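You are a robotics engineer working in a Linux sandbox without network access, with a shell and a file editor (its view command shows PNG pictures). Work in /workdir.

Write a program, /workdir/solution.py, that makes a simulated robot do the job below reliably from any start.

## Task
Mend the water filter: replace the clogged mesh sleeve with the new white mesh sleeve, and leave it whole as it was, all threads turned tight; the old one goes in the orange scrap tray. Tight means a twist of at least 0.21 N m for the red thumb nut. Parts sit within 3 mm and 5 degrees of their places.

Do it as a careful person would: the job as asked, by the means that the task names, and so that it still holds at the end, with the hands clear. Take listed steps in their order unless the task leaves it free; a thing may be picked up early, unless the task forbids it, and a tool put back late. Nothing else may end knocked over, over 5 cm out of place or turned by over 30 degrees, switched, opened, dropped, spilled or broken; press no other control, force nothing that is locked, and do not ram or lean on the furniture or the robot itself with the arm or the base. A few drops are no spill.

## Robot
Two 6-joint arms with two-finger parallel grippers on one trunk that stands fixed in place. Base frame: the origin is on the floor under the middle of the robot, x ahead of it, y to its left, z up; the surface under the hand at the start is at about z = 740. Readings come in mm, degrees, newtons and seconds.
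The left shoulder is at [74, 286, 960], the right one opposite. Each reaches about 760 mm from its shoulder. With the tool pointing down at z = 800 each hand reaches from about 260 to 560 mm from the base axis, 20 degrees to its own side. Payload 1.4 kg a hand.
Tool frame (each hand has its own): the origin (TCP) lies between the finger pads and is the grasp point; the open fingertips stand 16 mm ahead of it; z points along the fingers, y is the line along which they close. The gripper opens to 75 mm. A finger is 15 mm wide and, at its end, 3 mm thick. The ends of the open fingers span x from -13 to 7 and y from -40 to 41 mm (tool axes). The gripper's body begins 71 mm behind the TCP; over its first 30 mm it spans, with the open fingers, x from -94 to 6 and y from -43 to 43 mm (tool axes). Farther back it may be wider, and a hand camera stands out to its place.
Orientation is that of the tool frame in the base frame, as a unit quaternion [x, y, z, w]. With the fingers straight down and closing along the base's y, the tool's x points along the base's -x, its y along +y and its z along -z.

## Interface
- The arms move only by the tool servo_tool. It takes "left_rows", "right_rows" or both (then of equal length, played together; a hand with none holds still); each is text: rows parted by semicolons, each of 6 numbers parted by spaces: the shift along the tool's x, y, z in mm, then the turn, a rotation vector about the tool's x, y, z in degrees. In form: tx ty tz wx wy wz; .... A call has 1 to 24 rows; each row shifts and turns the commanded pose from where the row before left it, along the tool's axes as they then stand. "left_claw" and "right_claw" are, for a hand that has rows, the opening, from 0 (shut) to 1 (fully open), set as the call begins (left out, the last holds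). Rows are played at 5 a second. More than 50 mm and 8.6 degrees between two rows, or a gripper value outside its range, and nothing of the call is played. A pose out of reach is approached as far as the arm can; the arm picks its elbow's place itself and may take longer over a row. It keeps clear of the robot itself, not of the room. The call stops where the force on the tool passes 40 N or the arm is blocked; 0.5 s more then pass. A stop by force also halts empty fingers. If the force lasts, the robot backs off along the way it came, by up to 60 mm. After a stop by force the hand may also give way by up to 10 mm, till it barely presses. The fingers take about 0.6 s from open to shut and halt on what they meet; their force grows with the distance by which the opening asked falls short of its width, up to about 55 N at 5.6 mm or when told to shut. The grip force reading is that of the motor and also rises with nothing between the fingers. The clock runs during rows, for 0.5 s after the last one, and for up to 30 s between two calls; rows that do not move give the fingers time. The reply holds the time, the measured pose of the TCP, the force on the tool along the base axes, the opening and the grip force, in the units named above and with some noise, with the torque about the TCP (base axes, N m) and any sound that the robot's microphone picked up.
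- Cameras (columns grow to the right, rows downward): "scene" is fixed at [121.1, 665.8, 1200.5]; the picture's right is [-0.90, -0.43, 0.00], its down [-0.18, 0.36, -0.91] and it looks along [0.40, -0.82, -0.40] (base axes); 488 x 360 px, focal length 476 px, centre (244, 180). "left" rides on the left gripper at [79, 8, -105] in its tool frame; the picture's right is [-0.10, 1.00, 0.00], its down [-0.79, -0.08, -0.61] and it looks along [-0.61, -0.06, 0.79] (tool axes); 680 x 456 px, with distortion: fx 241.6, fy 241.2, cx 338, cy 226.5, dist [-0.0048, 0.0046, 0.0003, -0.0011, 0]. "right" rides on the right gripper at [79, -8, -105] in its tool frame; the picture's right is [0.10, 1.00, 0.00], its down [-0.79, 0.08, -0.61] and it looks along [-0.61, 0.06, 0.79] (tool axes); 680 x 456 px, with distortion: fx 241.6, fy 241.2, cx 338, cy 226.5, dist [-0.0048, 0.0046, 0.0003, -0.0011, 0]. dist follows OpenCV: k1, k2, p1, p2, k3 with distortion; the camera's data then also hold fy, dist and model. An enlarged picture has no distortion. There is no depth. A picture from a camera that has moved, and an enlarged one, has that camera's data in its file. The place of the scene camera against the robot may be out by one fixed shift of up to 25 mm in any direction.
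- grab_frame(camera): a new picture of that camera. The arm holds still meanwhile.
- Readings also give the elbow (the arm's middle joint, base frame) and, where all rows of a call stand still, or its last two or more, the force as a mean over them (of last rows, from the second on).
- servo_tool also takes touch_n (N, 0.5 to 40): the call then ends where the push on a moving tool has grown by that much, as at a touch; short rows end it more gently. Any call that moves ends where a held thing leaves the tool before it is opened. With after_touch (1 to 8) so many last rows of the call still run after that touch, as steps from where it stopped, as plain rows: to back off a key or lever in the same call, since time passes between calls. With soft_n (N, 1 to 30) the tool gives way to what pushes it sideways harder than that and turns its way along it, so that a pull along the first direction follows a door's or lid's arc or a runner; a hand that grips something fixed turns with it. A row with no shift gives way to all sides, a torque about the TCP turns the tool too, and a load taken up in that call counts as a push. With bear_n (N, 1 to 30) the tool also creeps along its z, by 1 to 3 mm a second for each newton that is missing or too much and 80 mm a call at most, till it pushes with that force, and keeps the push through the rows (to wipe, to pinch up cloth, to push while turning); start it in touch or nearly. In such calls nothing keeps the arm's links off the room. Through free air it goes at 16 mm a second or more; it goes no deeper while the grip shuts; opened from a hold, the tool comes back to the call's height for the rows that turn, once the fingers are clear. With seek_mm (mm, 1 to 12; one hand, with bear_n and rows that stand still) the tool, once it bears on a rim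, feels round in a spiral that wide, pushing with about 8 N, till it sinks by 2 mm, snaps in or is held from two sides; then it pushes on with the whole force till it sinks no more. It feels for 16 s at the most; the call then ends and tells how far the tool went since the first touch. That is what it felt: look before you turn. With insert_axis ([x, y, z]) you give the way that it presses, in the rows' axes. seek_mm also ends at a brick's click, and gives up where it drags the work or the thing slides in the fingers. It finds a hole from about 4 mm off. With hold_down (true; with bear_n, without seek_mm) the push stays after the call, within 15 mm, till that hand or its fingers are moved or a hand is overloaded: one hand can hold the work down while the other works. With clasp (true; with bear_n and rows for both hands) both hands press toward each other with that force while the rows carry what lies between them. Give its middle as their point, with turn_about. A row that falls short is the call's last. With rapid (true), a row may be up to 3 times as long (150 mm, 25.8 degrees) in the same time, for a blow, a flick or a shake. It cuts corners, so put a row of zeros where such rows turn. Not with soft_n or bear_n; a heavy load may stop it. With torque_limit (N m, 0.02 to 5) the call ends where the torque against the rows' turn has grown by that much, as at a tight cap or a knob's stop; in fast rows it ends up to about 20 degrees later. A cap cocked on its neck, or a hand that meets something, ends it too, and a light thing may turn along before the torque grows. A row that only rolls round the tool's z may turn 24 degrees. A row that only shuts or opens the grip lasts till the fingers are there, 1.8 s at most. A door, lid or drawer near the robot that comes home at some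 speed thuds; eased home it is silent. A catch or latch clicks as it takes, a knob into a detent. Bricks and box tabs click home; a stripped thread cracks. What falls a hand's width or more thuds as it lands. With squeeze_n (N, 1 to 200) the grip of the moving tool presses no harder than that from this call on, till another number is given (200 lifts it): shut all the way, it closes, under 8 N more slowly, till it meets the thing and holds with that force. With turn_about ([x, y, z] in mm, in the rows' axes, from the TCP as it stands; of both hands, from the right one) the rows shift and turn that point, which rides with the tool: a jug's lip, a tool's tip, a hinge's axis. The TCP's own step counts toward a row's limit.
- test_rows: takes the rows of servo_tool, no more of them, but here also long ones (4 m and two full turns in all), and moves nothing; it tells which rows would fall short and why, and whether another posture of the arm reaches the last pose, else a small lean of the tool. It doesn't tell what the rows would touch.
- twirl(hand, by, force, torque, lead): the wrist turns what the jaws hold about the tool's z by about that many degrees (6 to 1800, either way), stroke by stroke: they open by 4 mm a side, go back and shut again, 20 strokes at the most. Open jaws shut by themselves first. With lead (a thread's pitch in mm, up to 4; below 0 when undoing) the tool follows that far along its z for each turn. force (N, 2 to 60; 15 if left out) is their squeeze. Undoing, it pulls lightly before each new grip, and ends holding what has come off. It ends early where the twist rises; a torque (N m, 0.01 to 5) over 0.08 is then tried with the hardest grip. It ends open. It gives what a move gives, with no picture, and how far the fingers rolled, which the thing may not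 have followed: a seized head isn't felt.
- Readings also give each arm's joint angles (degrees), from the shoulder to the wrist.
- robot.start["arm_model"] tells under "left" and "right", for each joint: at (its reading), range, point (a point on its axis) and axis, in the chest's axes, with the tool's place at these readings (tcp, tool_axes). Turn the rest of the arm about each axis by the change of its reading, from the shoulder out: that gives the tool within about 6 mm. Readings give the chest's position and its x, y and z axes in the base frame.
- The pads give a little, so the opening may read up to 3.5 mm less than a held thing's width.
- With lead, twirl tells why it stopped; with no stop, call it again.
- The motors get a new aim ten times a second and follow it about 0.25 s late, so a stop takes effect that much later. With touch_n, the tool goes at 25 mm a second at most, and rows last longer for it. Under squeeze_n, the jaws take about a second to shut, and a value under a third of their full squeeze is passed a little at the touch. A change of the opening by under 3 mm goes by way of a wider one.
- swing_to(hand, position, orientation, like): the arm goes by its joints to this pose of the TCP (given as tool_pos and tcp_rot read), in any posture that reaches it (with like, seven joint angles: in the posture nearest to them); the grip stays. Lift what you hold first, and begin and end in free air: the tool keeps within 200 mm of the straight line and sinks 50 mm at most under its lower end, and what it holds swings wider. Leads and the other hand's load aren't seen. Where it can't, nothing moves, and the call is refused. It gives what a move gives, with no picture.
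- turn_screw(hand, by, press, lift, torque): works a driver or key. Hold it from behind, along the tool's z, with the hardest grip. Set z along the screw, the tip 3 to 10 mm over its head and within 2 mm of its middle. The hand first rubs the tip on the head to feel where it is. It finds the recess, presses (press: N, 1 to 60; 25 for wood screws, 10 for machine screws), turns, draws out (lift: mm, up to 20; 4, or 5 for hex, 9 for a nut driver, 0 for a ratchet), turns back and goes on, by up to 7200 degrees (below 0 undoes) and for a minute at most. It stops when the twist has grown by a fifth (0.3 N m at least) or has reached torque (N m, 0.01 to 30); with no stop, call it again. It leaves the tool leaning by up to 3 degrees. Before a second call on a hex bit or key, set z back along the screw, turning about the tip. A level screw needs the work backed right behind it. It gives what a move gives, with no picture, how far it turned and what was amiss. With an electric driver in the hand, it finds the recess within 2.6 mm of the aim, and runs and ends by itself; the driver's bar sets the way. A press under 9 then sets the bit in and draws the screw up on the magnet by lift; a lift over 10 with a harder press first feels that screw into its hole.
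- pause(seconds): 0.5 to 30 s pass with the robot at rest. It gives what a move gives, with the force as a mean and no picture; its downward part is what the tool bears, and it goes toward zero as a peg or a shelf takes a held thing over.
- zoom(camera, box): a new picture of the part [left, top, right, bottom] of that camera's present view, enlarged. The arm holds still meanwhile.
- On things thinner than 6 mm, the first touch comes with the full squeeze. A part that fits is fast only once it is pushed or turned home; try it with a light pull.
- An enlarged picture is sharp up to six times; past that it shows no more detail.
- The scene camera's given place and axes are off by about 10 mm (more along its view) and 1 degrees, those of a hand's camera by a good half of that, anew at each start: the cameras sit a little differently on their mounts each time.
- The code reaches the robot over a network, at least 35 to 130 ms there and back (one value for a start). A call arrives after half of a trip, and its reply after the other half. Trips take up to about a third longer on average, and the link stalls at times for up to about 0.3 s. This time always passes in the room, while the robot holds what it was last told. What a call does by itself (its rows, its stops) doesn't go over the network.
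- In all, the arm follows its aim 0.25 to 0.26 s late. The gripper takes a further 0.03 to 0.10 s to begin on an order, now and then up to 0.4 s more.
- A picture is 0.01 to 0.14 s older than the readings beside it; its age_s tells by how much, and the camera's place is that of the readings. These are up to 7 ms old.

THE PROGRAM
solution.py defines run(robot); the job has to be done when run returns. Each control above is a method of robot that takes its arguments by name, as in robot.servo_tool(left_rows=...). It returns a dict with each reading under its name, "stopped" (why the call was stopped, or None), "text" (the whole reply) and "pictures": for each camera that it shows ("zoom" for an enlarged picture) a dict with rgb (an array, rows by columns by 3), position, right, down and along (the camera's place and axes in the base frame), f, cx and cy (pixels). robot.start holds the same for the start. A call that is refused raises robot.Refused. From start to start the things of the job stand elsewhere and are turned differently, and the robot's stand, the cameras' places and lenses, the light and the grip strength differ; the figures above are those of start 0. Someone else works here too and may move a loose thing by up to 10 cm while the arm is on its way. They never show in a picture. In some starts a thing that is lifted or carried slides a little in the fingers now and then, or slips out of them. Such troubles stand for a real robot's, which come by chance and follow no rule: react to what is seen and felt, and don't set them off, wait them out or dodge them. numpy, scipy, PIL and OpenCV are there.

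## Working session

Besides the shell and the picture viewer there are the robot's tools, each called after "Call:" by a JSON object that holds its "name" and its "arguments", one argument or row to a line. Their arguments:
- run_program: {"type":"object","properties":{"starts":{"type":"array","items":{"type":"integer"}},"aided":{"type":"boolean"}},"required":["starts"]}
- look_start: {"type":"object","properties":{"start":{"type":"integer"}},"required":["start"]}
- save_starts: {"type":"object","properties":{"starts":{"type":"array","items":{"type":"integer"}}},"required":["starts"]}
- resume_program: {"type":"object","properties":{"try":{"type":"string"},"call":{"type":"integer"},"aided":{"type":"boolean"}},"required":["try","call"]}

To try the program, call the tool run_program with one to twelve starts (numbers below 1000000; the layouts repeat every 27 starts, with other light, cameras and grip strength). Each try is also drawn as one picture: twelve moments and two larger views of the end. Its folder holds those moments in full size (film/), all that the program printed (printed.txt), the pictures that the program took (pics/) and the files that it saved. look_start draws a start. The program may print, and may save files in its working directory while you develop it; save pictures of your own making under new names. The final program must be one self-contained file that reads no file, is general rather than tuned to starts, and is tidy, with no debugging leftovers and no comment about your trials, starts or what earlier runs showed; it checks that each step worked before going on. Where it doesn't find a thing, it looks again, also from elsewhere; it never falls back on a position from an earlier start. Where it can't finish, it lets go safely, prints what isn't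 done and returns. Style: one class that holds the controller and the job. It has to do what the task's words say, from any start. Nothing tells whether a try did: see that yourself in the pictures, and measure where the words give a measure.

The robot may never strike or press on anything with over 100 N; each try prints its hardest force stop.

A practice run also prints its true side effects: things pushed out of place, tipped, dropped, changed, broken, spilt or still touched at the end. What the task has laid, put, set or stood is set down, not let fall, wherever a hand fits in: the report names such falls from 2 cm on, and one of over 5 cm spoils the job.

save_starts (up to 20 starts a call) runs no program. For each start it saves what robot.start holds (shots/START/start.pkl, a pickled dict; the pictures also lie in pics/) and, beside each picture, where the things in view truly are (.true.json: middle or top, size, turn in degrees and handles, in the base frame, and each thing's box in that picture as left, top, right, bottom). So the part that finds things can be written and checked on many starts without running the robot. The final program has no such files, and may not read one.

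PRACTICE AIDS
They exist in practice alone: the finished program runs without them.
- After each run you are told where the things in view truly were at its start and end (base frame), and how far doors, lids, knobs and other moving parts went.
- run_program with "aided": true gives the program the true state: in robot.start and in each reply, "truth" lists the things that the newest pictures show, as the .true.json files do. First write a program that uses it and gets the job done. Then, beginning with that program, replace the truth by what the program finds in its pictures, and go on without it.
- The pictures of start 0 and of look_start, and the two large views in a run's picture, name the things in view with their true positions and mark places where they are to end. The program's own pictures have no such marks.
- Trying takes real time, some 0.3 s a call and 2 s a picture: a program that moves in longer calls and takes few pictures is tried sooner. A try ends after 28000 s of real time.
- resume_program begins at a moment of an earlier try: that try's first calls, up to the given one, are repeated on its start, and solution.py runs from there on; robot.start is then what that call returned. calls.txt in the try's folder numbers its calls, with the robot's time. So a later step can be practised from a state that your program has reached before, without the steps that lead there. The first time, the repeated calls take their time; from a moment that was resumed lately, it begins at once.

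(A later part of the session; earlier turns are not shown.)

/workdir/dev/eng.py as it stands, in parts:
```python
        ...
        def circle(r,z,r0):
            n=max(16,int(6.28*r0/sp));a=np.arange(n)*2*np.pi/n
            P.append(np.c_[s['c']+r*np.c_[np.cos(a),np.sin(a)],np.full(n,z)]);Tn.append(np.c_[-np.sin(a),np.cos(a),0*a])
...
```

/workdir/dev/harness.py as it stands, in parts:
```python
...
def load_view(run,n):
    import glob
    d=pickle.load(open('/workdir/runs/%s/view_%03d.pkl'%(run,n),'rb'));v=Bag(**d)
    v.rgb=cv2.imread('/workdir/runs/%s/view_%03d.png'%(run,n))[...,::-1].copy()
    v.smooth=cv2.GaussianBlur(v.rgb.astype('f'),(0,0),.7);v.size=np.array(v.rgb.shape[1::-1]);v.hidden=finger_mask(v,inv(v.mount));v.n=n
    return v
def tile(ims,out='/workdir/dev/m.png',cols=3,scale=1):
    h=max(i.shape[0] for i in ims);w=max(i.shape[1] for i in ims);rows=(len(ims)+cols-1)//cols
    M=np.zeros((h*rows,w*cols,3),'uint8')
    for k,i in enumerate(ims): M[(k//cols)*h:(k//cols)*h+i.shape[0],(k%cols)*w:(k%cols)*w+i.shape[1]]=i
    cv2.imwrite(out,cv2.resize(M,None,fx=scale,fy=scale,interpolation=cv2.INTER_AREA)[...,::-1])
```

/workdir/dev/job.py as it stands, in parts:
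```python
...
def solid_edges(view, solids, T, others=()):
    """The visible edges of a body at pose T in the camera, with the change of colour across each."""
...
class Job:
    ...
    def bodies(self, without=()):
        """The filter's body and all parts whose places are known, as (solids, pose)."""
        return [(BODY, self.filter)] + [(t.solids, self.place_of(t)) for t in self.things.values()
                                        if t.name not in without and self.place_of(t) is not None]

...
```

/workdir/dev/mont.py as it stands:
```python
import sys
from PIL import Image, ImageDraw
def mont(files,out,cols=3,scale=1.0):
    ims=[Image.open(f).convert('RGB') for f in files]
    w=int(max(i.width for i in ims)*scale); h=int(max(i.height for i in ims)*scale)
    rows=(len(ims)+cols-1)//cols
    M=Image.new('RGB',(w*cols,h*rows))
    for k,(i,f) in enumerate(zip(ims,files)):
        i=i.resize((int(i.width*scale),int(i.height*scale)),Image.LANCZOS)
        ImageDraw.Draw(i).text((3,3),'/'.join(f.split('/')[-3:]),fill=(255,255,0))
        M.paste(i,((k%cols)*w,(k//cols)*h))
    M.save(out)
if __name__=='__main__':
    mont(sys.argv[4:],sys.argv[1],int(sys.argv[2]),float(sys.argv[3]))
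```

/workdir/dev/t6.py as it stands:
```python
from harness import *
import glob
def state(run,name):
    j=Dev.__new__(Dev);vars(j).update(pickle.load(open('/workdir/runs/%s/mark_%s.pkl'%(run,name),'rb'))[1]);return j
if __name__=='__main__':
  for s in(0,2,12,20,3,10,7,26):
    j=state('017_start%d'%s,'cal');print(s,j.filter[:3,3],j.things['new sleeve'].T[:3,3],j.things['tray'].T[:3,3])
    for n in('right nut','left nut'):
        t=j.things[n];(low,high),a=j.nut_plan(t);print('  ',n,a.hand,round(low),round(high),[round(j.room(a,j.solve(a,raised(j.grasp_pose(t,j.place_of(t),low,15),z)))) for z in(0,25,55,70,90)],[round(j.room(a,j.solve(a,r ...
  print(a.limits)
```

Call:
{"name": "run_program", "arguments": {
  "starts": [27,29,39,47,30,37,4,6,8,9,11,13]
}}

```text
start 27: the program ran to its end; ended at 1122 s after 616 calls; force stops 0; side effects: none; picture: runs/018_start27/film.png
truly, at the start (base frame, mm): 
truly, at the end (base frame, mm): 
aw 0.1
MARK s8 322 t 606.0
#322 left nut right 15 -60 130 2
#322 pick left nut right 2.19 15 [54.] [389. -31. 742.]
  #368 STOPPED stopped in row 4 (right hand): the torque grew by the amount asked
#370 twists at 1.43 [0.04 0.05 0.03 0.07 0.04 0.03] False
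  #379 STOPPED stopped in row 4 (right hand): the torque grew by the amount asked
#381 twists at 1.33 [0.06 0.06 0.06 0.03 0.06 0.03] False
  #391 STOPPED stopped in row 5 (right hand): the torque grew by the amount asked
#393 twists at 1.21 [0.   0.   0.04 0.07 0.08 0.07] False
  #402 STOPPED stopped in row 5 (right hand): the torque grew by the amount asked
#404 twists at 1.09 [0.07 0.06 0.05 0.08 0.06 0.05] False
  #413 STOPPED stopped in row 5 (right hand): the torque grew by the amount asked
#415 twists at 0.95 [0.11 0.07 0.11 0.07 0.06 0.05] False
  #425 STOPPED stopped in row 6 (right hand): the torque grew by the amount asked
#427 twists at 0.82 [0.05 0.07 0.04 0.05 0.07 0.08] False
  #436 STOPPED stopped in row 5 (right hand): the torque grew by the amount asked
#438 twists at 0.70 [ 0.05  0.1   0.    0.06 -0.01  0.02] False
  #447 STOPPED stopped in row 5 (right hand): the torque grew by the amount asked
#449 twists at 0.58 [0.02 0.04 0.04 0.04 0.04 0.04] False
  #459 STOPPED stopped in row 4 (right hand): the torque grew by the amount asked
#461 twists at 0.48 [0.01 0.03 0.07 0.04 0.04 0.05] False
  #470 STOPPED stopped in row 5 (right hand): the torque grew by the amount asked
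#472 twists at 0.35 [0.05 0.06 0.04 0.04 0.07 0.09] False
  #481 STOPPED stopped in row 5 (right hand): the torque grew by the amount asked
#483 twists at 0.23 [0.14 0.04 0.07 0.05 0.05 0.01] False
  #493 STOPPED stopped in row 5 (right hand): the torque grew by the amount asked
#495 twists at 0.11 [0.05 0.08 0.07 0.06 0.09 0.22 0.12 0.3  0.36 0.46 0.48] True
#511 left nut sits True [-0.42 -0.04  0.74] lean 1.5 yaw 0.0
MARK s9 511 t 909.6
#511 right nut right 15 -85 135 -6
#511 pick right nut right 2.19 15 [45.] [ 374. -120.  740.]
  #560 STOPPED stopped in row 17 (right hand): the torque grew by the amount asked; the commanded pose is now the measured on
#562 twists at 0.05 [0.13 0.2  0.29 0.46 0.33 0.51 0.56] True
#574 right nut sits True [-0.98 -0.05  1.16] lean 1.3 yaw 0.0
DONE
MARK done 576 t 1069.2
#576 left nut right 15 -60 130 2
breakaway left nut [-0.28 -0.38 -0.31 -0.31 -0.26 -0.15 -0.13 -0.13 -0.07 -0.05 -0.02 -0.1  -0.08 -0.09]
#600 twists at 0.00 [0.03 0.07 0.05 0.14 0.1  0.2  0.25 0.3  0.33 0.46 0.49] True

start 29: the program ran to its end; ended at 1084 s after 640 calls; force stops 0; side effects: none; picture: runs/018_start29/film.png
truly, at the start (base frame, mm): 
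truly, at the end (base frame, mm): 
MARK cal 42 t 69.4
MARK s0 42 t 69.4
#42 right nut right 15 -95 125 -1
MARK s1 93 t 193.2
#93 left nut right 15 -44 111 23
MARK s2 157 t 328.3
#157 pick cover right 2.14 15 [2.] [ 494. -113.  796.]
MARK s3 177 t 358.9
#177 pick strainer right 2.20 15 [23.] [ 494. -114.  798.]
MARK s4 197 t 387.9
#197 pick old sleeve left 1.44 35 [-44. -26.] [ 493. -113.  756.]
MARK s5 220 t 429.8
#220 pick new sleeve right 1.79 15 [ 1. 23.] [ 518. -294.  739.]
#225 The new sleeve is not where it should be; looking for it.
MARK lost225 225 t 440.3
#234 pick new sleeve right 1.79 15 [ 7. 23.] [ 533. -244.  739.]
#261 new sleeve sits True [ 0.92 -0.28 -0.48] lean 0.2 yaw 14.2
MARK s6 261 t 481.5
#261 pick strainer right 2.36 15 [54. 23.] [ 298. -106.  740.]
#300 strainer sits True [-0.6  -0.12  0.83] lean 1.1 yaw -0.1
MARK s7 300 t 531.6
#300 pick cover right 2.27 15 [47.  2.] [ 357. -301.  739.]
#335 cover sits True [0.79 0.44 0.16] lean 0.1 yaw 0.1
MARK s8 335 t 576.7
#335 left nut right 15 -44 111 32
#335 pick left nut right 2.20 15 [41.] [357. -46. 742.]
#357 blocked left nut 17.0
#377 blocked left nut 16.9
#393 blocked left nut 16.8
  #433 STOPPED stopped in row 4 (right hand): the torque grew by the amount asked
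#435 twists at 0.86 [0.06 0.05 0.07 0.03 0.07 0.02] False
  #447 STOPPED stopped in row 4 (right hand): the torque grew by the amount asked
#449 twists at 0.22 [0.08 0.07 0.04 0.04 0.05 0.02] False
  #458 STOPPED stopped in row 5 (right hand): the torque grew by the amount asked
#460 twists at 0.09 [0.09 0.11 0.22 0.22 0.29 0.49 0.44] True
#472 left nut sits True [-0.53 -0.25  0.88] lean 0.5 yaw 0.0
MARK s9 472 t 801.9
#472 right nut right 15 -95 125 -1
#472 pick right nut right 2.20 15 [22.] [ 358. -181.  740.]
#496 blocked right nut 16.3
#517 blocked right nut 16.5
#543 blocked right nut 16.5
  #585 STOPPED stopped in row 16 (right hand): the torque grew by the amount asked; the commanded pose is now the measured on
#587 twists at 0.05 [0.23 0.32 0.48 0.51] True
#596 right nut sits True [-0.36 -0.08  0.45] lean 1.3 yaw 0.0
DONE
MARK done 598 t 1033.4
#598 left nut right 15 -44 111 23
breakaway left nut [-0.4  -0.32 -0.37 -0.26 -0.27 -0.16 -0.11 -0.09 -0.08 -0.1  -0.1  -0.12 -0.08 -0.04]
#621 twists at 0.00 [0.05 0.07 0.13 0.08 0.17 0.13] False
#629 twists at 0.00 [0.18 0.23 0.27 0.35 0.49 0.57] True

start 39: the program ran to its end; ended at 905 s after 502 calls; force stops 0; side effects: none; picture: runs/018_start39/film.png
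truly, at the start (base frame, mm): 
truly, at the end (base frame, mm): 
MARK cal 36 t 59.9
MARK s0 36 t 59.9
#36 right nut left 22 -95 25 -1
MARK s1 107 t 205.9
#107 left nut left 15 -131 89 6
MARK s2 158 t 325.5
#158 pick cover left 1.95 25 [1.] [482.  70. 795.]
MARK s3 178 t 357.1
#178 pick strainer left 1.99 15 [-29.] [482.  69. 798.]
MARK s4 198 t 387.2
#198 pick old sleeve left 1.79 15 [-29.   2.] [482.  70. 756.]
MARK s5 220 t 418.8
#220 pick new sleeve left 1.50 25 [-48. -29.] [ 423. -106.  740.]
#247 new sleeve sits True [ 0.29  0.87 -0.47] lean 0.3 yaw 19.4
MARK s6 247 t 458.9
#247 pick strainer left 2.11 15 [-60. -28.] [299.  61. 741.]
#275 strainer sits True [0.33 1.65 0.64] lean 1.3 yaw -0.1
MARK s7 275 t 494.6
#275 pick cover left 2.02 25 [-59. -14.] [312. 195. 739.]
#311 cover sits True [ 0.87 -0.15  0.13] lean 0.3 yaw -0.3
MARK s8 311 t 541.9
#311 left nut left 15 -131 89 6
#311 pick left nut left 2.20 15 [-29.] [359. 135. 740.]
  #356 STOPPED stopped in row 6 (left hand): the torque grew by the amount asked
#358 twists at 0.94 [ 0.04 -0.02  0.07 -0.01  0.07  0.03] False
  #370 STOPPED stopped in row 4 (left hand): the torque grew by the amount asked
#372 twists at 0.07 [0.13 0.25 0.2  0.38 0.45 0.41 0.49 0.54] True
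#385 left nut sits True [-0.38  0.14  0.62] lean 0.7 yaw 0.0
MARK s9 385 t 699.0
#385 right nut left 22 -95 30 2
#385 pick right nut left 2.08 22 [-45.] [357.   2. 742.]
  #448 STOPPED stopped in row 14 (left hand): the torque grew by the amount asked
#450 twists at 0.00 [0.18 0.23 0.37 0.46 0.58] True
#460 right nut sits True [-0.89  0.01  1.  ] lean 0.9 yaw 0.0
DONE
MARK done 462 t 857.6
#462 left nut left 15 -131 89 7
breakaway left nut [-0.31 -0.4  -0.38 -0.41 -0.27 -0.23 -0.22 -0.13 -0.1  -0.1  -0.05 -0.04 -0.08 -0.05]
#485 twists at 0.00 [0.04 0.02 0.11 0.11 0.14 0.14] False
#493 twists at 0.00 [0.19 0.31 0.46 0.5 ] True

start 47: the program ran to its end; ended at 1023 s after 557 calls; force stops 0; side effects: none; picture: runs/018_start47/film.png
truly, at the start (base frame, mm): 
truly, at the end (base frame, mm): 
MARK cal 41 t 67.7
MARK s0 41 t 67.7
#41 right nut right 22 -47 108 3
MARK s1 102 t 203.9
#102 left nut left 15 -132 88 5
MARK s2 154 t 333.0
#154 pick cover left 2.01 15 [-17.] [496.  51. 794.]
MARK s3 174 t 366.6
#174 pick strainer left 2.20 15 [-30.] [497.  51. 798.]
MARK s4 194 t 397.7
#194 pick old sleeve left 1.79 15 [-30.  -5.] [497.  50. 757.]
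MARK s5 215 t 428.6
#215 pick new sleeve right 1.43 35 [15. 39.] [ 476. -191.  740.]
#223 The new sleeve is not where it should be; looking for it.
MARK lost223 223 t 447.4
#232 pick new sleeve right 1.43 35 [14. 39.] [ 476. -193.  737.]
#277 new sleeve sits True [ 1.14  0.38 -0.89] lean 0.6 yaw 26.3
MARK s6 277 t 525.7
#277 pick strainer left 2.40 15 [-43. -29.] [314.  61. 741.]
#308 strainer sits True [0.79 0.82 1.07] lean 1.4 yaw 0.5
MARK s7 308 t 569.9
#308 pick cover left 2.13 15 [-32. -32.] [328. 270. 738.]
#353 cover sits True [ 0.79 -1.4  -0.  ] lean 0.5 yaw -0.3
MARK s8 353 t 629.4
#353 left nut left 15 -132 88 5
#353 pick left nut left 2.20 15 [-30.] [374. 121. 741.]
#376 blocked left nut 17.1
#383 blocked left nut 15.9
#392 blocked left nut 18.1
  #426 STOPPED stopped in row 10 (left hand): the torque grew by the amount asked
#428 twists at 0.06 [0.13 0.21 0.24 0.41 0.35 0.47 0.48] True
#440 left nut sits True [-0.28 -0.    0.47] lean 0.5 yaw -0.0
MARK s9 440 t 802.4
#440 right nut right 22 -42 108 8
#440 pick right nut right 2.07 22 [44.] [359. -16. 741.]
  #500 STOPPED stopped in row 4 (right hand): the torque grew by the amount asked
#502 twists at 0.10 [0.11 0.15 0.27 0.23 0.28 0.5  0.43] True
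#514 right nut sits True [-0.48 -0.63 -0.86] lean 1.0 yaw 0.0
DONE
MARK done 516 t 971.2
#516 left nut left 15 -132 88 5
breakaway left nut [-0.35 -0.49 -0.39 -0.38 -0.21 -0.23 -0.17 -0.18 -0.13 -0.09 -0.05 -0.03 -0.09 -0.06]
#539 twists at 0.00 [0.08 0.1  0.07 0.15 0.12 0.16] False
#547 twists at 0.00 [0.29 0.24 0.35 0.45 0.55] True

start 30: the program ran to its end; ended at 939 s after 491 calls; force stops 0; side effects: none; picture: runs/018_start30/film.png
truly, at the start (base frame, mm): 
truly, at the end (base frame, mm): 
MARK cal 39 t 70.5
MARK s0 39 t 70.5
#39 right nut right 15 -72 153 -7
MARK s1 87 t 190.2
#87 left nut left 15 -138 87 2
MARK s2 139 t 317.9
#139 pick cover left 2.10 15 [4.] [376.  64. 794.]
MARK s3 159 t 352.0
#159 pick strainer left 2.19 15 [-37.] [376.  64. 798.]
MARK s4 179 t 380.1
#179 pick old sleeve left 1.79 15 [-37.  -1.] [376.  63. 756.]
MARK s5 200 t 410.3
#200 pick new sleeve right 1.75 15 [84. 49.] [242. -47. 741.]
#230 new sleeve sits True [ 0.58  0.08 -0.33] lean 0.4 yaw -39.2
MARK s6 230 t 453.4
#230 pick strainer left 2.32 15 [-59. -37.] [ 312. -119.  744.]
#264 strainer sits True [1.03 1.12 0.81] lean 1.0 yaw 0.9
MARK s7 264 t 502.9
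#264 pick cover left 1.96 15 [-11. -11.] [495. 135. 741.]
#314 cover sits True [0.94 1.1  0.16] lean 0.2 yaw 0.2
MARK s8 314 t 568.4
#314 left nut left 15 -138 87 2
#314 pick left nut left 1.91 15 [-88.] [237. 135. 740.]
  #366 STOPPED stopped in row 4 (left hand): the torque grew by the amount asked
#368 twists at 0.06 [0.12 0.16 0.29 0.38 0.38 0.46 0.57] True
#380 left nut sits True [-0.47 -0.11  0.64] lean 0.3 yaw -0.0
MARK s9 380 t 726.7
#380 right nut right 15 -72 153 -7
#380 pick right nut right 1.96 15 [93.] [238.  44. 741.]
  #435 STOPPED stopped in row 14 (right hand): the torque grew by the amount asked; the commanded pose is now the measured on
#437 twists at 0.06 [0.18 0.32 0.35 0.34 0.34 0.49 0.62] True
#449 right nut sits True [-0.33  0.2   0.54] lean 1.0 yaw -0.0
DONE
MARK done 451 t 894.4
#451 left nut left 15 -138 87 2
breakaway left nut [-0.31 -0.46 -0.37 -0.36 -0.31 -0.23 -0.22 -0.15 -0.14 -0.07 -0.11 -0.13 -0.11 -0.07]
#474 twists at 0.00 [0.08 0.08 0.1  0.11 0.23 0.16 0.36 0.26 0.41 0.42 0.49 0.47] True

start 37: the program ran to its end; ended at 885 s after 453 calls; force stops 0; side effects: none; picture: runs/018_start37/film.png
truly, at the start (base frame, mm): 
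truly, at the end (base frame, mm): 
MARK cal 37 t 61.7
MARK s0 37 t 61.7
#37 right nut right 15 -95 130 0
MARK s1 88 t 186.9
#88 left nut right 15 -78 147 2
MARK s2 140 t 313.2
#140 pick cover right 2.13 15 [-1.] [380. -81. 796.]
MARK s3 160 t 348.5
#160 pick strainer right 2.18 15 [19.] [381. -82. 798.]
MARK s4 180 t 379.1
#180 pick old sleeve left 1.60 25 [-50. -21.] [381. -82. 756.]
MARK s5 204 t 424.4
#204 pick new sleeve right 1.19 -10 [ 28. -41.] [216. -51. 740.]
#233 new sleeve sits True [-1.31  0.01  0.14] lean 0.8 yaw -67.2
MARK s6 233 t 468.9
#233 pick strainer right 1.81 15 [83. 19.] [239. 133. 747.]
#261 strainer sits True [-1.9  -0.57  1.2 ] lean 1.5 yaw -0.3
MARK s7 261 t 505.8
#261 pick cover right 2.16 15 [88. -2.] [ 297. -256.  739.]
#294 cover sits True [0.59 0.13 0.17] lean 0.1 yaw -0.3
MARK s8 294 t 549.5
#294 left nut right 15 -78 147 2
#294 pick left nut right 2.14 15 [76.] [253.  45. 744.]
  #340 STOPPED stopped in row 12 (right hand): the torque grew by the amount asked; the commanded pose is now the measured on
#342 twists at 0.05 [0.15 0.25 0.31 0.39 0.5  0.55] True
#353 left nut sits True [-0.41 -0.25  0.72] lean 0.8 yaw 0.0
MARK s9 353 t 690.0
#353 right nut right 15 -95 130 0
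#353 pick right nut right 2.05 15 [83.] [ 252. -151.  741.]
  #400 STOPPED stopped in row 10 (right hand): the torque grew by the amount asked; the commanded pose is now the measured on
#402 twists at 0.07 [0.11 0.15 0.24 0.37 0.47 0.47] True
#413 right nut sits True [-0.53  0.16  0.55] lean 1.0 yaw -0.0
DONE
MARK done 415 t 840.0
#415 left nut right 15 -78 147 2
breakaway left nut [-0.44 -0.48 -0.47 -0.35 -0.26 -0.2  -0.27 -0.1  -0.18 -0.09 -0.11 -0.1  -0.07 -0.06]
#438 twists at 0.00 [0.06 0.06 0.14 0.13 0.2  0.18 0.28 0.32 0.45 0.54] True

start 4: the program ran to its end; ended at 960 s after 508 calls; force stops 0; side effects: none; picture: runs/018_start4/film.png
truly, at the start (base frame, mm): 
truly, at the end (base frame, mm): 
MARK cal 39 t 71.8
MARK s0 39 t 71.8
#39 right nut right 15 -80 140 -1
MARK s1 90 t 195.3
#90 left nut left 15 -142 83 -2
MARK s2 144 t 323.6
#144 pick cover left 2.10 15 [0.] [445. -10. 794.]
MARK s3 165 t 359.8
#165 pick strainer left 2.20 15 [-39.] [446. -10. 798.]
MARK s4 185 t 390.3
#185 pick old sleeve left 1.79 15 [-39. -21.] [446.  -9. 756.]
MARK s5 206 t 421.4
#206 pick new sleeve right 1.79 15 [17. 37.] [ 498. -162.  739.]
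#236 new sleeve sits True [-0.74 -0.1  -0.33] lean 0.5 yaw 19.7
MARK s6 236 t 463.2
#236 pick strainer left 2.36 15 [-73. -39.] [254. -14. 742.]
#264 strainer sits True [-0.94  1.39  1.05] lean 1.5 yaw 0.1
MARK s7 264 t 503.8
#264 pick cover left 2.01 15 [-120.   15.] [ 285. -148.  744.]
#318 cover sits True [ 0.54 -0.74  0.15] lean 0.2 yaw -0.2
MARK s8 318 t 578.5
#318 left nut left 15 -142 83 -2
#318 pick left nut left 2.20 15 [-47.] [314.  31. 742.]
#323 The left nut is not where it should be; looking for it.
MARK lost323 323 t 589.3
#332 left nut left 15 -142 78 -5
#332 pick left nut left 1.98 15 [-94.] [241.  93. 741.]
#352 blocked left nut 16.1
  #388 STOPPED stopped in row 11 (left hand): the torque grew by the amount asked
#390 twists at 0.07 [0.12 0.2  0.25 0.31 0.42 0.3  0.58 0.48] True
#403 left nut sits True [-0.56  0.13  0.88] lean 0.7 yaw 0.0
MARK s9 403 t 757.1
#403 right nut right 15 -80 140 -1
#403 pick right nut right 2.16 15 [42.] [312. -76. 741.]
  #451 STOPPED stopped in row 17 (right hand): the torque grew by the amount asked; the commanded pose is now the measured on
#453 twists at 0.05 [0.15 0.29 0.29 0.41 0.46 0.56] True
#464 right nut sits True [-0.37 -0.16  0.38] lean 0.9 yaw -0.0
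DONE
MARK done 466 t 909.9
#466 left nut left 15 -142 83 -2
breakaway left nut [-0.35 -0.37 -0.35 -0.28 -0.23 -0.26 -0.25 -0.21 -0.08 -0.07 -0.04 -0.08 -0.07 -0.1 ]
#489 twists at 0.00 [0.11 0.1  0.13 0.16 0.12 0.19] False
#497 twists at 0.00 [0.19 0.28 0.36 0.42 0.51 0.56] True

start 6: the program ran to its end; ended at 907 s after 453 calls; force stops 0; side effects: none; picture: runs/018_start6/film.png
truly, at the start (base frame, mm): 
truly, at the end (base frame, mm): 
MARK cal 39 t 73.2
MARK s0 39 t 73.2
#39 right nut right 15 -85 140 -5
MARK s1 90 t 201.8
#90 left nut left 15 -149 71 2
MARK s2 140 t 326.9
#140 pick cover right 2.11 15 [2.] [389. -37. 795.]
MARK s3 161 t 365.3
#161 pick strainer left 2.20 15 [-46.] [388. -36. 798.]
MARK s4 182 t 399.5
#182 pick old sleeve left 1.79 15 [-46. -17.] [389. -37. 757.]
MARK s5 204 t 431.0
#204 pick new sleeve right 1.77 15 [69. 39.] [ 262. -211.  740.]
#233 new sleeve sits True [-1.63 -0.38 -0.36] lean 0.2 yaw -32.6
MARK s6 233 t 471.9
#233 pick strainer left 2.36 15 [-73. -46.] [269. -29. 741.]
#259 strainer sits True [-2.86  1.44  0.14] lean 0.7 yaw -0.3
MARK s7 259 t 508.9
#259 pick cover right 2.30 15 [47.  2.] [ 343. -197.  739.]
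#294 cover sits True [0.41 0.68 0.12] lean 0.2 yaw 0.3
MARK s8 294 t 556.8
#294 left nut left 15 -149 71 3
#294 pick left nut left 2.12 15 [-84.] [253.  31. 741.]
  #341 STOPPED stopped in row 9 (left hand): the torque grew by the amount asked
#343 twists at 0.05 [0.24 0.29 0.32 0.39 0.5  0.56] True
#354 left nut sits True [-0.41  0.04  0.56] lean 0.9 yaw 0.0
MARK s9 354 t 703.5
#354 right nut right 15 -85 140 -5
#354 pick right nut right 2.11 15 [75.] [ 253. -106.  741.]
  #401 STOPPED stopped in row 13 (right hand): the torque grew by the amount asked; the commanded pose is now the measured on
#403 twists at 0.03 [0.22 0.28 0.37 0.44 0.47] True
#413 right nut sits True [-0.44 -0.02  0.48] lean 0.7 yaw -0.0
DONE
MARK done 415 t 860.9
#415 left nut left 15 -149 71 3
breakaway left nut [-0.34 -0.46 -0.37 -0.37 -0.36 -0.23 -0.19 -0.11 -0.14 -0.08 -0.06 -0.05 -0.05 -0.07]
#438 twists at 0.00 [0.04 0.02 0.09 0.14 0.21 0.23 0.28 0.34 0.45 0.5 ] True

start 8: the program ran to its end; ended at 863 s after 563 calls; force stops 0; side effects: none; picture: runs/018_start8/film.png
truly, at the start (base frame, mm): 
truly, at the end (base frame, mm): 
MARK cal 36 t 64.1
MARK s0 36 t 64.1
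#36 right nut right 15 -91 134 4
MARK s1 87 t 189.9
#87 left nut left 15 -144 76 -7
MARK s2 139 t 315.9
#139 pick cover right 2.12 15 [-2.] [435. -23. 794.]
MARK s3 160 t 354.3
#160 pick strainer right 2.18 15 [36.] [436. -23. 798.]
MARK s4 180 t 383.1
#180 pick old sleeve left 1.60 25 [-41. -19.] [436. -23. 756.]
MARK s5 203 t 427.7
#203 pick new sleeve right 1.77 15 [ 5. 36.] [ 354. -191.  740.]
#231 new sleeve sits True [-1.19 -0.82 -0.35] lean 0.4 yaw 32.4
MARK s6 231 t 466.4
#231 pick strainer right 2.30 15 [86. 36.] [253. -16. 741.]
#256 strainer sits True [-2.37 -1.85  0.54] lean 0.9 yaw -0.1
MARK s7 256 t 498.5
#256 pick cover right 1.83 15 [-1. -1.] [ 539. -180.  741.]
#297 blocked cover 49.8
#327 blocked cover 50.0
#357 blocked cover 51.1
#387 blocked cover 52.3
#417 blocked cover 51.7
#447 blocked cover 50.6
#461 The cover is not where it should be; looking for it.
MARK lost461 461 t 773.5
Traceback (most recent call last):
  File "/workdir/dev/job.py", line 1394, in persist
    if action(self.things[name]):
       ~~~~~~^^^^^^^^^^^^^^^^^^^
  File "/workdir/dev/job.py", line 1148, in fit_in
    plan = self.fetch(thing, self.seat_of(thing))
  File "/workdir/dev/job.py", line 1080, in fetch
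    self.put_aside(thing, np.array([310, 0]), direct)
    ~~~~~~~~~~~~~~^^^^^^^^^^^^^^^^^^^^^^^^^^^^^^^^^^^
  File "/workdir/dev/job.py", line 1069, in put_aside
    self.set_down(thing, T)
    ~~~~~~~~~~~~~^^^^^^^^^^
  File "/workdir/dev/job.py", line 1056, in set_down
    self.sight(arm, thing)
    ~~~~~~~~~~^^^^^^^^^^^^
  File "/workdir/dev/job.py", line 836, in sight
    raise InterruptedError(thing.name)
InterruptedError: cover

During handling of the above exception, another exception occurred:

Traceback (most recent call last):
  File "solution.py", line 16, in run
    try: j.mend();print('DONE');j.mark('done');probe(j,'left nut')
         ~~~~~~^^
  File "/workdir/dev/job.py", line 1412, in mend
    self.persist(action, name)
    ~~~~~~~~~~~~^^^^^^^^^^^^^^
  File "/workdir/dev/job.py", line 1397, in persist
    self.recover(str(missing))
    ~~~~~~~~~~~~^^^^^^^^^^^^^^
  File "/workdir/dev/harness.py", line 65, in recover
    print('#%d'%s.robot.n,end=' ');Job.recover(s,name)
                                   ~~~~~~~~~~~^^^^^^^^
  File "/workdir/dev/job.py", line 1346, in recover
    raise RuntimeError("the %s was not found" % name)
RuntimeError: the cover was not found

start 9: the program ran to its end; ended at 896 s after 474 calls; force stops 0; side effects: none; picture: runs/018_start9/film.png
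truly, at the start (base frame, mm): 
truly, at the end (base frame, mm): 
MARK cal 37 t 63.8
MARK s0 37 t 63.8
#37 right nut left 15 -146 79 -6
MARK s1 88 t 187.4
#88 left nut left 15 -130 95 -5
MARK s2 139 t 309.3
#139 pick cover left 2.13 15 [-0.] [444.  91. 794.]
MARK s3 160 t 344.4
#160 pick strainer left 2.20 15 [-29.] [445.  91. 798.]
MARK s4 181 t 377.0
#181 pick old sleeve left 1.79 15 [-29.   0.] [445.  91. 756.]
MARK s5 202 t 408.3
#202 pick new sleeve left 1.60 25 [-45. -29.] [ 457. -104.  740.]
#234 new sleeve sits True [ 0.78  0.47 -0.43] lean 0.1 yaw 17.3
MARK s6 234 t 455.1
#234 pick strainer left 2.32 15 [-75. -28.] [268.  91. 740.]
#265 strainer sits True [ 0.3  -0.53  1.05] lean 1.5 yaw 0.4
MARK s7 265 t 493.6
#265 pick cover left 2.18 15 [-136.   -0.] [298. -75. 742.]
#301 cover sits True [ 0.8  -0.38  0.1 ] lean 0.1 yaw -0.2
MARK s8 301 t 545.5
#301 left nut left 15 -130 95 -5
#301 pick left nut left 2.15 15 [-43.] [312. 165. 739.]
  #351 STOPPED stopped in row 4 (left hand): the torque grew by the amount asked
#353 twists at 0.10 [0.11 0.15 0.11 0.22 0.28 0.29 0.38 0.41 0.6  0.51] True
#368 left nut sits True [-0.55 -0.06  0.86] lean 1.1 yaw -0.0
MARK s9 368 t 694.0
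#368 right nut left 15 -146 79 -6
#368 pick right nut left 2.20 15 [-48.] [314.  17. 741.]
  #421 STOPPED stopped in row 5 (left hand): the torque grew by the amount asked
#423 twists at 0.03 [0.28 0.34 0.46 0.65] True
#432 right nut sits True [-0.53 -0.07  0.69] lean 0.7 yaw 0.0
DONE
MARK done 434 t 849.1
#434 left nut left 15 -130 95 -5
breakaway left nut [-0.32 -0.51 -0.46 -0.36 -0.28 -0.19 -0.19 -0.15 -0.13 -0.08 -0.07 -0.07 -0.06 -0.05]
#457 twists at 0.00 [0.1  0.01 0.1  0.12 0.24 0.18 0.27 0.43 0.38 0.38 0.55 0.52] True

start 11: the program ran to its end; ended at 924 s after 489 calls; force stops 0; side effects: none; picture: runs/018_start11/film.png
truly, at the start (base frame, mm): 
truly, at the end (base frame, mm): 
MARK cal 40 t 70.4
MARK s0 40 t 70.4
#40 right nut right 15 -85 140 -5
MARK s1 91 t 195.9
#91 left nut left 15 -150 75 5
MARK s2 143 t 318.4
#143 pick cover right 2.10 15 [-1.] [453. -47. 794.]
MARK s3 165 t 357.8
#165 pick strainer right 2.19 15 [33.] [453. -47. 798.]
MARK s4 185 t 385.9
#185 pick old sleeve left 1.60 25 [-41. -20.] [454. -47. 756.]
MARK s5 209 t 431.4
#209 pick new sleeve right 1.78 15 [10. 33.] [ 480. -230.  740.]
#238 new sleeve sits True [-0.36  0.15 -0.49] lean 0.3 yaw 24.1
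MARK s6 238 t 471.4
#238 pick strainer right 2.37 15 [64. 33.] [284. -46. 740.]
#264 strainer sits True [-0.68 -1.49  0.42] lean 1.0 yaw -0.1
MARK s7 264 t 503.1
#264 pick cover right 2.30 15 [44. -1.] [ 312. -227.  739.]
#299 cover sits True [ 0.23  0.57 -0.02] lean 0.3 yaw -0.1
MARK s8 299 t 547.5
#299 left nut left 15 -150 75 5
#299 pick left nut left 2.19 15 [-45.] [329.  30. 742.]
#320 blocked left nut 16.4
#327 blocked left nut 16.6
#334 blocked left nut 16.8
  #369 STOPPED stopped in row 7 (left hand): the torque grew by the amount asked
#371 twists at 0.03 [0.33 0.28 0.35 0.5  0.61] True
#381 left nut sits True [-0.34  0.12  0.55] lean 0.7 yaw 0.0
MARK s9 381 t 714.5
#381 right nut right 15 -85 140 -5
#381 pick right nut right 2.19 15 [34.] [ 328. -120.  740.]
  #435 STOPPED stopped in row 12 (right hand): the torque grew by the amount asked; the commanded pose is now the measured on
#437 twists at 0.07 [0.13 0.28 0.3  0.29 0.43 0.44] True
#448 right nut sits True [-0.78 -0.11  0.96] lean 1.0 yaw 0.0
DONE
MARK done 450 t 876.7
#450 left nut left 15 -150 75 5
breakaway left nut [-0.44 -0.42 -0.38 -0.32 -0.31 -0.27 -0.17 -0.18 -0.15 -0.18 -0.11 -0.09 -0.09 -0.08]
#473 twists at 0.00 [0.1  0.03 0.1  0.12 0.17 0.27 0.3  0.34 0.42 0.49 0.72] True

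start 13: the program ran to its end; ended at 959 s after 516 calls; force stops 0; side effects: none; picture: runs/018_start13/film.png
truly, at the start (base frame, mm): 
truly, at the end (base frame, mm): 
MARK cal 37 t 63.0
MARK s0 37 t 63.0
#37 right nut right 15 -90 135 5
MARK s1 91 t 192.8
#91 left nut right 15 -73 152 7
MARK s2 143 t 318.7
#143 pick cover right 2.12 15 [1.] [ 453. -123.  796.]
MARK s3 163 t 352.1
#163 pick strainer right 2.18 15 [39.] [ 454. -124.  798.]
MARK s4 183 t 379.8
#183 pick old sleeve left 1.60 25 [-47. -29.] [ 454. -123.  756.]
MARK s5 209 t 428.1
#209 pick new sleeve right 1.77 15 [39. 39.] [ 321. -182.  746.]
#214 The new sleeve is not where it should be; looking for it.
MARK lost214 214 t 438.6
#223 pick new sleeve right 1.77 15 [40. 39.] [ 316. -183.  740.]
#249 new sleeve sits True [-1.16 -0.83 -0.53] lean 0.3 yaw -0.5
MARK s6 249 t 480.4
#249 pick strainer right 2.34 15 [73. 39.] [ 267. -107.  742.]
#277 strainer sits True [-1.8  -1.71  0.48] lean 0.9 yaw -0.6
MARK s7 277 t 515.2
#277 pick cover right 2.31 15 [46.  0.] [313.  44. 743.]
#329 cover sits True [ 0.79 -0.12  0.21] lean 0.1 yaw -0.2
MARK s8 329 t 581.6
#329 left nut right 15 -73 152 7
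#329 pick left nut right 2.18 15 [57.] [329. -61. 742.]
#357 blocked left nut 16.8
  #392 STOPPED stopped in row 13 (right hand): the torque grew by the amount asked; the commanded pose is now the measured on
#394 twists at 0.04 [0.11 0.21 0.28 0.36 0.41 0.52 0.35 0.34 0.71 0.73] True
#409 left nut sits True [-0.11  0.02  0.36] lean 1.0 yaw 0.0
MARK s9 409 t 752.5
#409 right nut right 15 -90 135 5
#409 pick right nut right 2.19 15 [18.] [ 343. -286.  738.]
  #461 STOPPED stopped in row 10 (right hand): the torque grew by the amount asked; the commanded pose is now the measured on
#463 twists at 0.07 [0.2  0.33 0.25 0.4  0.4  0.33 0.54 0.54] True
#476 right nut sits True [-0.46  0.12  0.4 ] lean 0.7 yaw -0.0
DONE
MARK done 478 t 913.7
#478 left nut right 15 -73 152 7
breakaway left nut [-0.4  -0.63 -0.49 -0.4  -0.29 -0.37 -0.26 -0.22 -0.13 -0.11 -0.15 -0.06 -0.07 -0.08]
#501 twists at 0.00 [0.08 0.13 0.15 0.12 0.2  0.21 0.32 0.34 0.47 0.53] True
```

```bash
cd /workdir; awk '$1>=246 && $1<=300' runs/018_start8/fits.txt | cut -c1-120; awk '$1>=445' runs/018_start8/fits.txt | head -12| cut -c1-120; python3 dev/mont.py dev/m.png 4 0.55 $(ls runs/018_start8/fit_{256,263,265,269,275,276,295,296,301,302,446,455,461}_1.jpg 2>/dev/null)
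```

```text
246 filter 0.90 lean 0.4 d [ 0.2 -0.6 -1.3] at [436.2 -23.2 740.2] yaw -1.6
248 strainer* 0.82 lean 0.2 d [-0.  0.  0.] at [434.9 -23.9 832.8] yaw -1.5
249 filter 0.91 lean 0.3 d [-0.8  0.4 -0.4] at [435.8 -23.1 739.8] yaw -1.5
255 filter 0.90 lean 0.3 d [-0.   0.2  0.9] at [436.1 -23.2 740.7] yaw -1.5
256 strainer 0.59 lean 0.9 d [-0.4 -0.1 -1.8] at [433.3 -25.5 799.3] yaw -1.5
259 cover 1.00 lean 0.2 d [-0.3 -1.1 -1.2] at [ 538.7 -181.4  739.8] yaw -1.4
261 cover 1.00 lean 0.2 d [-0.2  0.1 -0. ] at [ 538.4 -181.2  739.8] yaw -1.4
265 cover* 1.00 lean 0.8 d [-0.1 -1.1  0.2] at [ 536.  -182.3  752.9] yaw -1.3
269 cover* 0.36 lean 5.0 d [-4.8 -1.3 -2.5] at [449.5 -51.4 863.9] yaw -0.6
270 cover* 0.29 lean 9.1 d [-3.7 -9.9 -5.2] at [450.6 -60.  861.2] yaw -2.7
271 filter 0.91 lean 0.5 d [-2.5  3.8  0.1] at [433.9 -19.8 740.8] yaw -1.4
276 cover* 0.07 lean 7.9 d [ 2.5  0.5 -0.2] at [435.4   9.7 851.5] yaw -0.4
277 cover* 0.14 lean 11.1 d [-5.2  0.2 -4.6] at [427.7   9.4 847.1] yaw 2.8
278 filter 0.91 lean 0.5 d [-1.  -4.5 -1.5] at [433.5 -25.  739.3] yaw -1.4
283 cover* 0.06 lean 9.3 d [ 1.1 -2.9  0.4] at [446.7 -21.5 853.6] yaw -0.8
284 cover* 0.23 lean 8.6 d [ 9.5 -0.7  7. ] at [455.2 -19.3 860.3] yaw -2.9
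285 filter 0.91 lean 0.6 d [-2.3  0.7 -0.7] at [432.1 -24.1 738.6] yaw -1.5
290 cover* 0.17 lean 8.0 d [-0.1  6.3 -5.5] at [439.6 -14.3 846.7] yaw 0.1
291 cover* 0.20 lean 10.1 d [ 8.5 -0.5  9.6] at [448.2 -21.  861.8] yaw -0.8
292 filter 0.92 lean 0.6 d [-0.4  0.8  0.3] at [432.7 -23.2 738.9] yaw -1.4
299 cover* 0.15 lean 4.0 d [-0.1  3.6 -1.1] at [432.  -20.9 859.1] yaw -0.3
300 cover* 0.16 lean 14.6 d [ 2.1  4.3 -0.7] at [434.2 -20.2 859.4] yaw -0.1
454 cover* 0.08 lean 1.2 d [-0.   2.2  2. ] at [253.3  89.9 775.4] yaw 87.6
455 cover* 0.19 lean 3.3 d [ 1.  12.8  4.6] at [254.3 100.5 778.1] yaw 87.0
461 cover 0.09 lean 0.3 d [-6.9  8.1  1.2] at [249.3  99.3 745. ] yaw 90.2
468 filter 0.98 lean 0.1 d [ 0.5 -1.2  0.9] at [435.1 -23.8 740.5] yaw -1.5
469 cover 0.09 lean 0.4 d [ 1.9 -3.2  2.1] at [436.5 -25.8 796.8] yaw -1.3
470 cover 0.06 lean 0.0 d [ 3.9 -4.3  1.4] at [307.9 -23.3 741.4] yaw -6.4
471 cover 0.16 lean 0.1 d [-1.8  1.2 -1.4] at [245.2 114.2 738.6] yaw 70.2
472 cover 0.00 lean 0.1 d [8.2 0.1 1.2] at [442.2 116.1 741.2] yaw 6.0
473 cover 0.01 lean 0.1 d [-12.1  -3.9  -1.4] at [ 540.9 -342.9  738.6] yaw 38.0
477 filter 0.99 lean 0.4 d [ 1.3 -0.   1.4] at [435.8 -22.6 741.1] yaw -1.5
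478 cover 0.19 lean 0.2 d [ 3.1 -3.6  0.8] at [437.7 -26.1 795.4] yaw -2.7
479 cover 0.14 lean 0.1 d [-2.   5.3 -0.2] at [246.  119.3 739.8] yaw 69.2
```

View /workdir/dev/m.png

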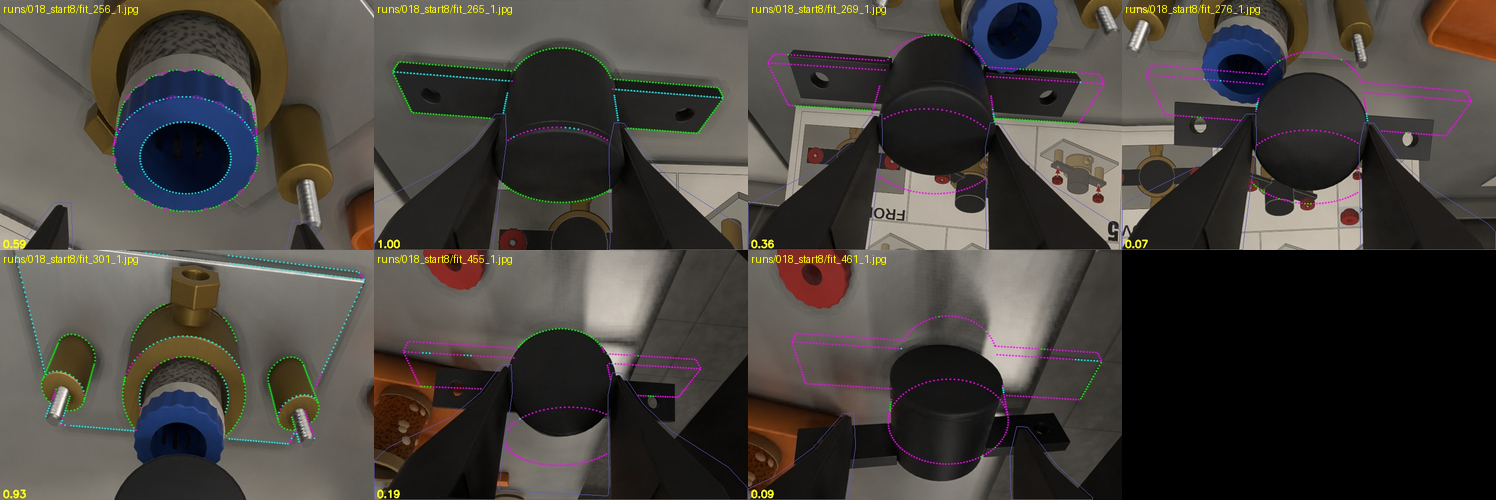

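```bash
cd /workdir; cat dev/lg.py; python3 dev/lg.py 018_start8 262 283 | cut -c1-220; python3 - <<'E'
import pickle
L=pickle.load(open('/workdir/runs/018_start8/log.pkl','rb'))
for l in L:
    if l[0] in(266,267,268): print(l[0],l[1],{k:(v if k[-4:]!='rows' else v[:900]) for k,v in l[2].items()},'\n',l[3]['text'][:700])
E
```

```text
import pickle,sys,numpy as np
from job import *
np.set_printoptions(linewidth=220,suppress=True,precision=1)
run=sys.argv[1];a,b=int(sys.argv[2]),int(sys.argv[3])
for n,name,kw,r in pickle.load(open('/workdir/runs/%s/log.pkl'%run,'rb')):
    if not a<=n<=b: continue
    if name!='servo_tool': print(n,name);continue
    h='left' if 'left_rows' in kw else 'right'
    T=from_quaternion(r[h+'_tool_pos'],r[h+'_tcp_rot'])
    print(n,h[0],'t%.1f'%r['time'],'rows',kw[h+'_rows'].count(';')+1,{k:(round(v,2) if isinstance(v,float) else v) for k,v in kw.items() if 'rows' not in k},T[:3,3],'yaw%.0f'%wrap(yaw_of(T)+180),'roll',r[h+'_joint angles'][6],'F',r[h+'_force'],'M',r[h+'_moment'],'op',r[h+'_opening'],r[h+'_finger_force'],r['stopped'] or '')
262 r t507.8 rows 8 {} [ 548.1 -196.1  780.4] yaw3 roll 8.4 F [1.1, 0.6, 1.5] M [0.01, 0.02, 0.0] op 75.0 0.2 
263 r t509.6 rows 5 {'right_claw': 0.0} [ 547.9 -197.2  779.4] yaw3 roll 8.4 F [-0.9, 0.6, 1.9] M [-0.01, -0.01, 0.01] op 58.0 50.3 
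264 r t511.2 rows 5 {} [ 546.  -197.2  792.4] yaw3 roll 8.4 F [2.7, 0.8, -1.5] M [0.01, 0.0, 0.01] op 58.0 50.1 
265 zoom
266 r t513.4 rows 5 {} [ 545.1 -198.   870.9] yaw3 roll 8.4 F [-0.4, -0.2, -1.7] M [0.02, -0.05, -0.02] op 58.0 49.5 
267 r t515.9 rows 9 {} [455.9 -62.4 906.3] yaw3 roll 28.9 F [5.3, 0.0, 1.9] M [-0.14, -0.14, 0.02] op 58.0 50.0 
268 swing_to
269 zoom
270 zoom
271 zoom
272 r t519.2 rows 6 {} [459.8 -53.1 898.4] yaw3 roll 29.5 F [4.7, -0.6, 5.9] M [-0.14, -0.01, 0.03] op 58.0 49.6 
273 r t521.3 rows 7 {} [456.  -49.8 898.8] yaw3 roll 31.1 F [6.0, -4.3, 4.7] M [-0.16, -0.02, 0.05] op 58.0 49.9 
274 r t523.3 rows 7 {} [428.5  -5.  890.8] yaw3 roll 34.2 F [-1.5, -1.1, 1.9] M [-0.02, -0.16, 0.1] op 58.0 49.8 
275 r t525.5 rows 8 {} [432.2 -11.5 891.5] yaw3 roll 32.2 F [1.9, 2.5, 3.7] M [0.0, -0.1, 0.05] op 58.0 49.6 
276 zoom
277 zoom
278 zoom
279 r t528.8 rows 9 {} [449.3 -30.6 895.7] yaw2 roll 30.5 F [1.7, 0.9, 3.3] M [0.01, 0.01, 0.03] op 58.0 50.0 
280 r t530.9 rows 7 {} [450.2 -35.5 893.1] yaw2 roll 29.8 F [1.4, 1.9, 3.6] M [0.03, -0.09, -0.03] op 58.0 49.7 
281 r t532.9 rows 7 {} [447.8 -36.6 893. ] yaw2 roll 29.6 F [3.4, 2.8, 4.0] M [0.09, -0.11, -0.04] op 58.0 49.9 
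282 r t534.9 rows 7 {} [443.8 -37.8 892.9] yaw3 roll 28.9 F [2.7, 1.9, 4.8] M [0.09, -0.17, -0.02] op 58.0 49.8 
283 zoom
266 servo_tool {'right_rows': '-6.102 -0.182 -24.121 -0.000 0.000 -0.000;-5.446 -0.172 -21.742 -0.000 0.001 -0.000;-4.277 -0.142 -17.237 0.000 -0.000 -0.000;-2.722 -0.095 -11.057 0.000 -0.000 -0.000;-0.934 -0.033 -3.808 0.000 -0.000 -0.000'} 
 time: 513.4
left_tool_pos: [259.9, 372.1, 983.2]
left_tcp_rot: [-0.002, 0.995, -0.001, 0.103]
left_force: [1.8, 0.3, -1.4]
left_moment: [0.02, 0.02, 0.03]
left_opening: 62.3
left_finger_force: 0.1
left_joint angles: [-19.2, -14.3, 0.0, 115.4, 67.8, 86.0, -18.5]
left_elbow: [14.6, 286.1, 1213.3]
right_tool_pos: [545.1, -198.0, 870.9]
right_tcp_rot: [-0.028, 0.992, 0.004, 0.124]
right_force: [-0.4, -0.2, -1.7]
right_moment: [0.02, -0.05, -0.02]
right_opening: 58.0
right_finger_force: 49.5
right_joint angles: [11.9, 51.8, 0.0, 53.9, 60.2, 92.2, 8.4]
right_elbow: [283.4, -251.0, 1124.5]
right joints allow a turn about the tool's z of: [110.0, -130.0]
chest position: [-0.0, -0.0, 960.1]
chest axe
267 servo_tool {'right_rows': '19.890 37.071 -5.701 0.130 1.505 -0.338;14.376 32.082 -9.780 -0.004 0.148 0.024;15.152 27.929 -9.252 0.012 0.071 0.014;14.651 23.092 -8.276 0.015 0.009 0.007;12.898 17.930 -6.897 0.012 -0.031 0.003;10.051 12.707 -5.181 0.006 -0.044 -0.000;6.375 7.557 -3.213 0.002 -0.037 -0.001;2.182 2.505 -1.089 -0.000 -0.013 0.000;0.000 -0.000 0.000 -0.000 -0.000 0.000'} 
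 time: 515.9
left_tool_pos: [259.8, 372.1, 983.2]
left_tcp_rot: [-0.002, 0.995, -0.001, 0.103]
left_force: [0.4, 0.0, -0.3]
left_moment: [0.04, -0.01, 0.05]
left_opening: 62.3
left_finger_force: 0.2
left_joint angles: [-19.2, -14.3, 0.0, 115.4, 67.8, 86.0, -18.5]
left_elbow: [14.6, 286.1, 1213.3]
right_tool_pos: [455.9, -62.4, 906.3]
right_tcp_rot: [-0.02, 0.988, -0.031, 0.152]
right_force: [5.3, 0.0, 1.9]
right_moment: [-0.14, -0.14, 0.02]
right_opening: 58.0
right_finger_force: 50.0
right_joint angles: [32.7, 40.5, 0.0, 65.7, 60.5, 102.0, 28.9]
right_elbow: [218.4, -199.7, 1159.7]
right joints allow a turn about the tool's z of: [90.0, -150.0]
chest position: [-0.0, -0.1, 960.1]
chest axes:
268 swing_to {'hand': 'right', 'position': [np.float64(436.1581488040428), np.float64(-43.007472084658176), np.float64(910.1796825458587)], 'orientation': [-0.02648710914608359, 0.9916973078913275, 0.0015890702862843878, 0.125826695998116], 'like': [np.float64(34.33984143576276), np.float64(39.77791112684204), np.float64(0.0), np.float64(65.87965553514121), np.float64(62.012785539960035), np.float64(97.61841178880161), np.float64(30.461219350929248)]} 
 time: 516.7
left_tool_pos: [259.8, 372.1, 983.2]
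left_tcp_rot: [-0.002, 0.995, -0.001, 0.103]
left_force: [1.0, 0.0, 0.0]
left_moment: [0.03, 0.0, -0.01]
left_opening: 62.3
left_finger_force: 0.1
left_joint angles: [-19.2, -14.3, 0.0, 115.4, 67.8, 86.0, -18.5]
left_elbow: [14.6, 286.1, 1213.3]
right_tool_pos: [455.8, -62.3, 906.3]
right_tcp_rot: [-0.02, 0.988, -0.031, 0.152]
right_force: [5.0, -1.6, 0.5]
right_moment: [-0.18, -0.15, 0.02]
right_opening: 58.0
right_finger_force: 50.0
right_joint angles: [32.7, 40.5, 0.0, 65.7, 60.5, 102.0, 28.9]
right_elbow: [218.4, -199.7, 1159.7]
chest position: [-0.0, -0.1, 960.1]
chest axes: [[1.0, 0.0, -0.0001], [0.0, 1.0, 0.0001], [0.0001, -0.0001, 1.0]
```

```bash
cd /workdir/dev; export OMP_NUM_THREADS=1; cat > ov.py <<'E'
from t6 import *
def overlay(v,bodies,col=(0,255,0)):
    im=v.rgb.copy();back=inv(v.camera)
    for solids,T in bodies:
        e=solid_edges(v,solids,back@T)
        for u in e.pixels: cv2.circle(im,tuple((u*16).astype(int)),14,col,-1,cv2.LINE_AA,4)
    cv2.putText(im,str(v.n),(5,20),0,.6,(255,255,0),2)
    return im
if __name__=='__main__':
    run=sys.argv[1];j=state(run,sys.argv[2]);ims=[]
    for n in sys.argv[3:]:
        v=load_view(run,int(n));j.filter=v.filter;ims.append(overlay(v,j.bodies()))
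    tile(ims,cols=2 if len(ims)<5 else 3,scale=1 if len(ims)<5 else .8)
E
python3 ov.py 018_start8 s7 270 271 277 278
```

```text
(no output)
```

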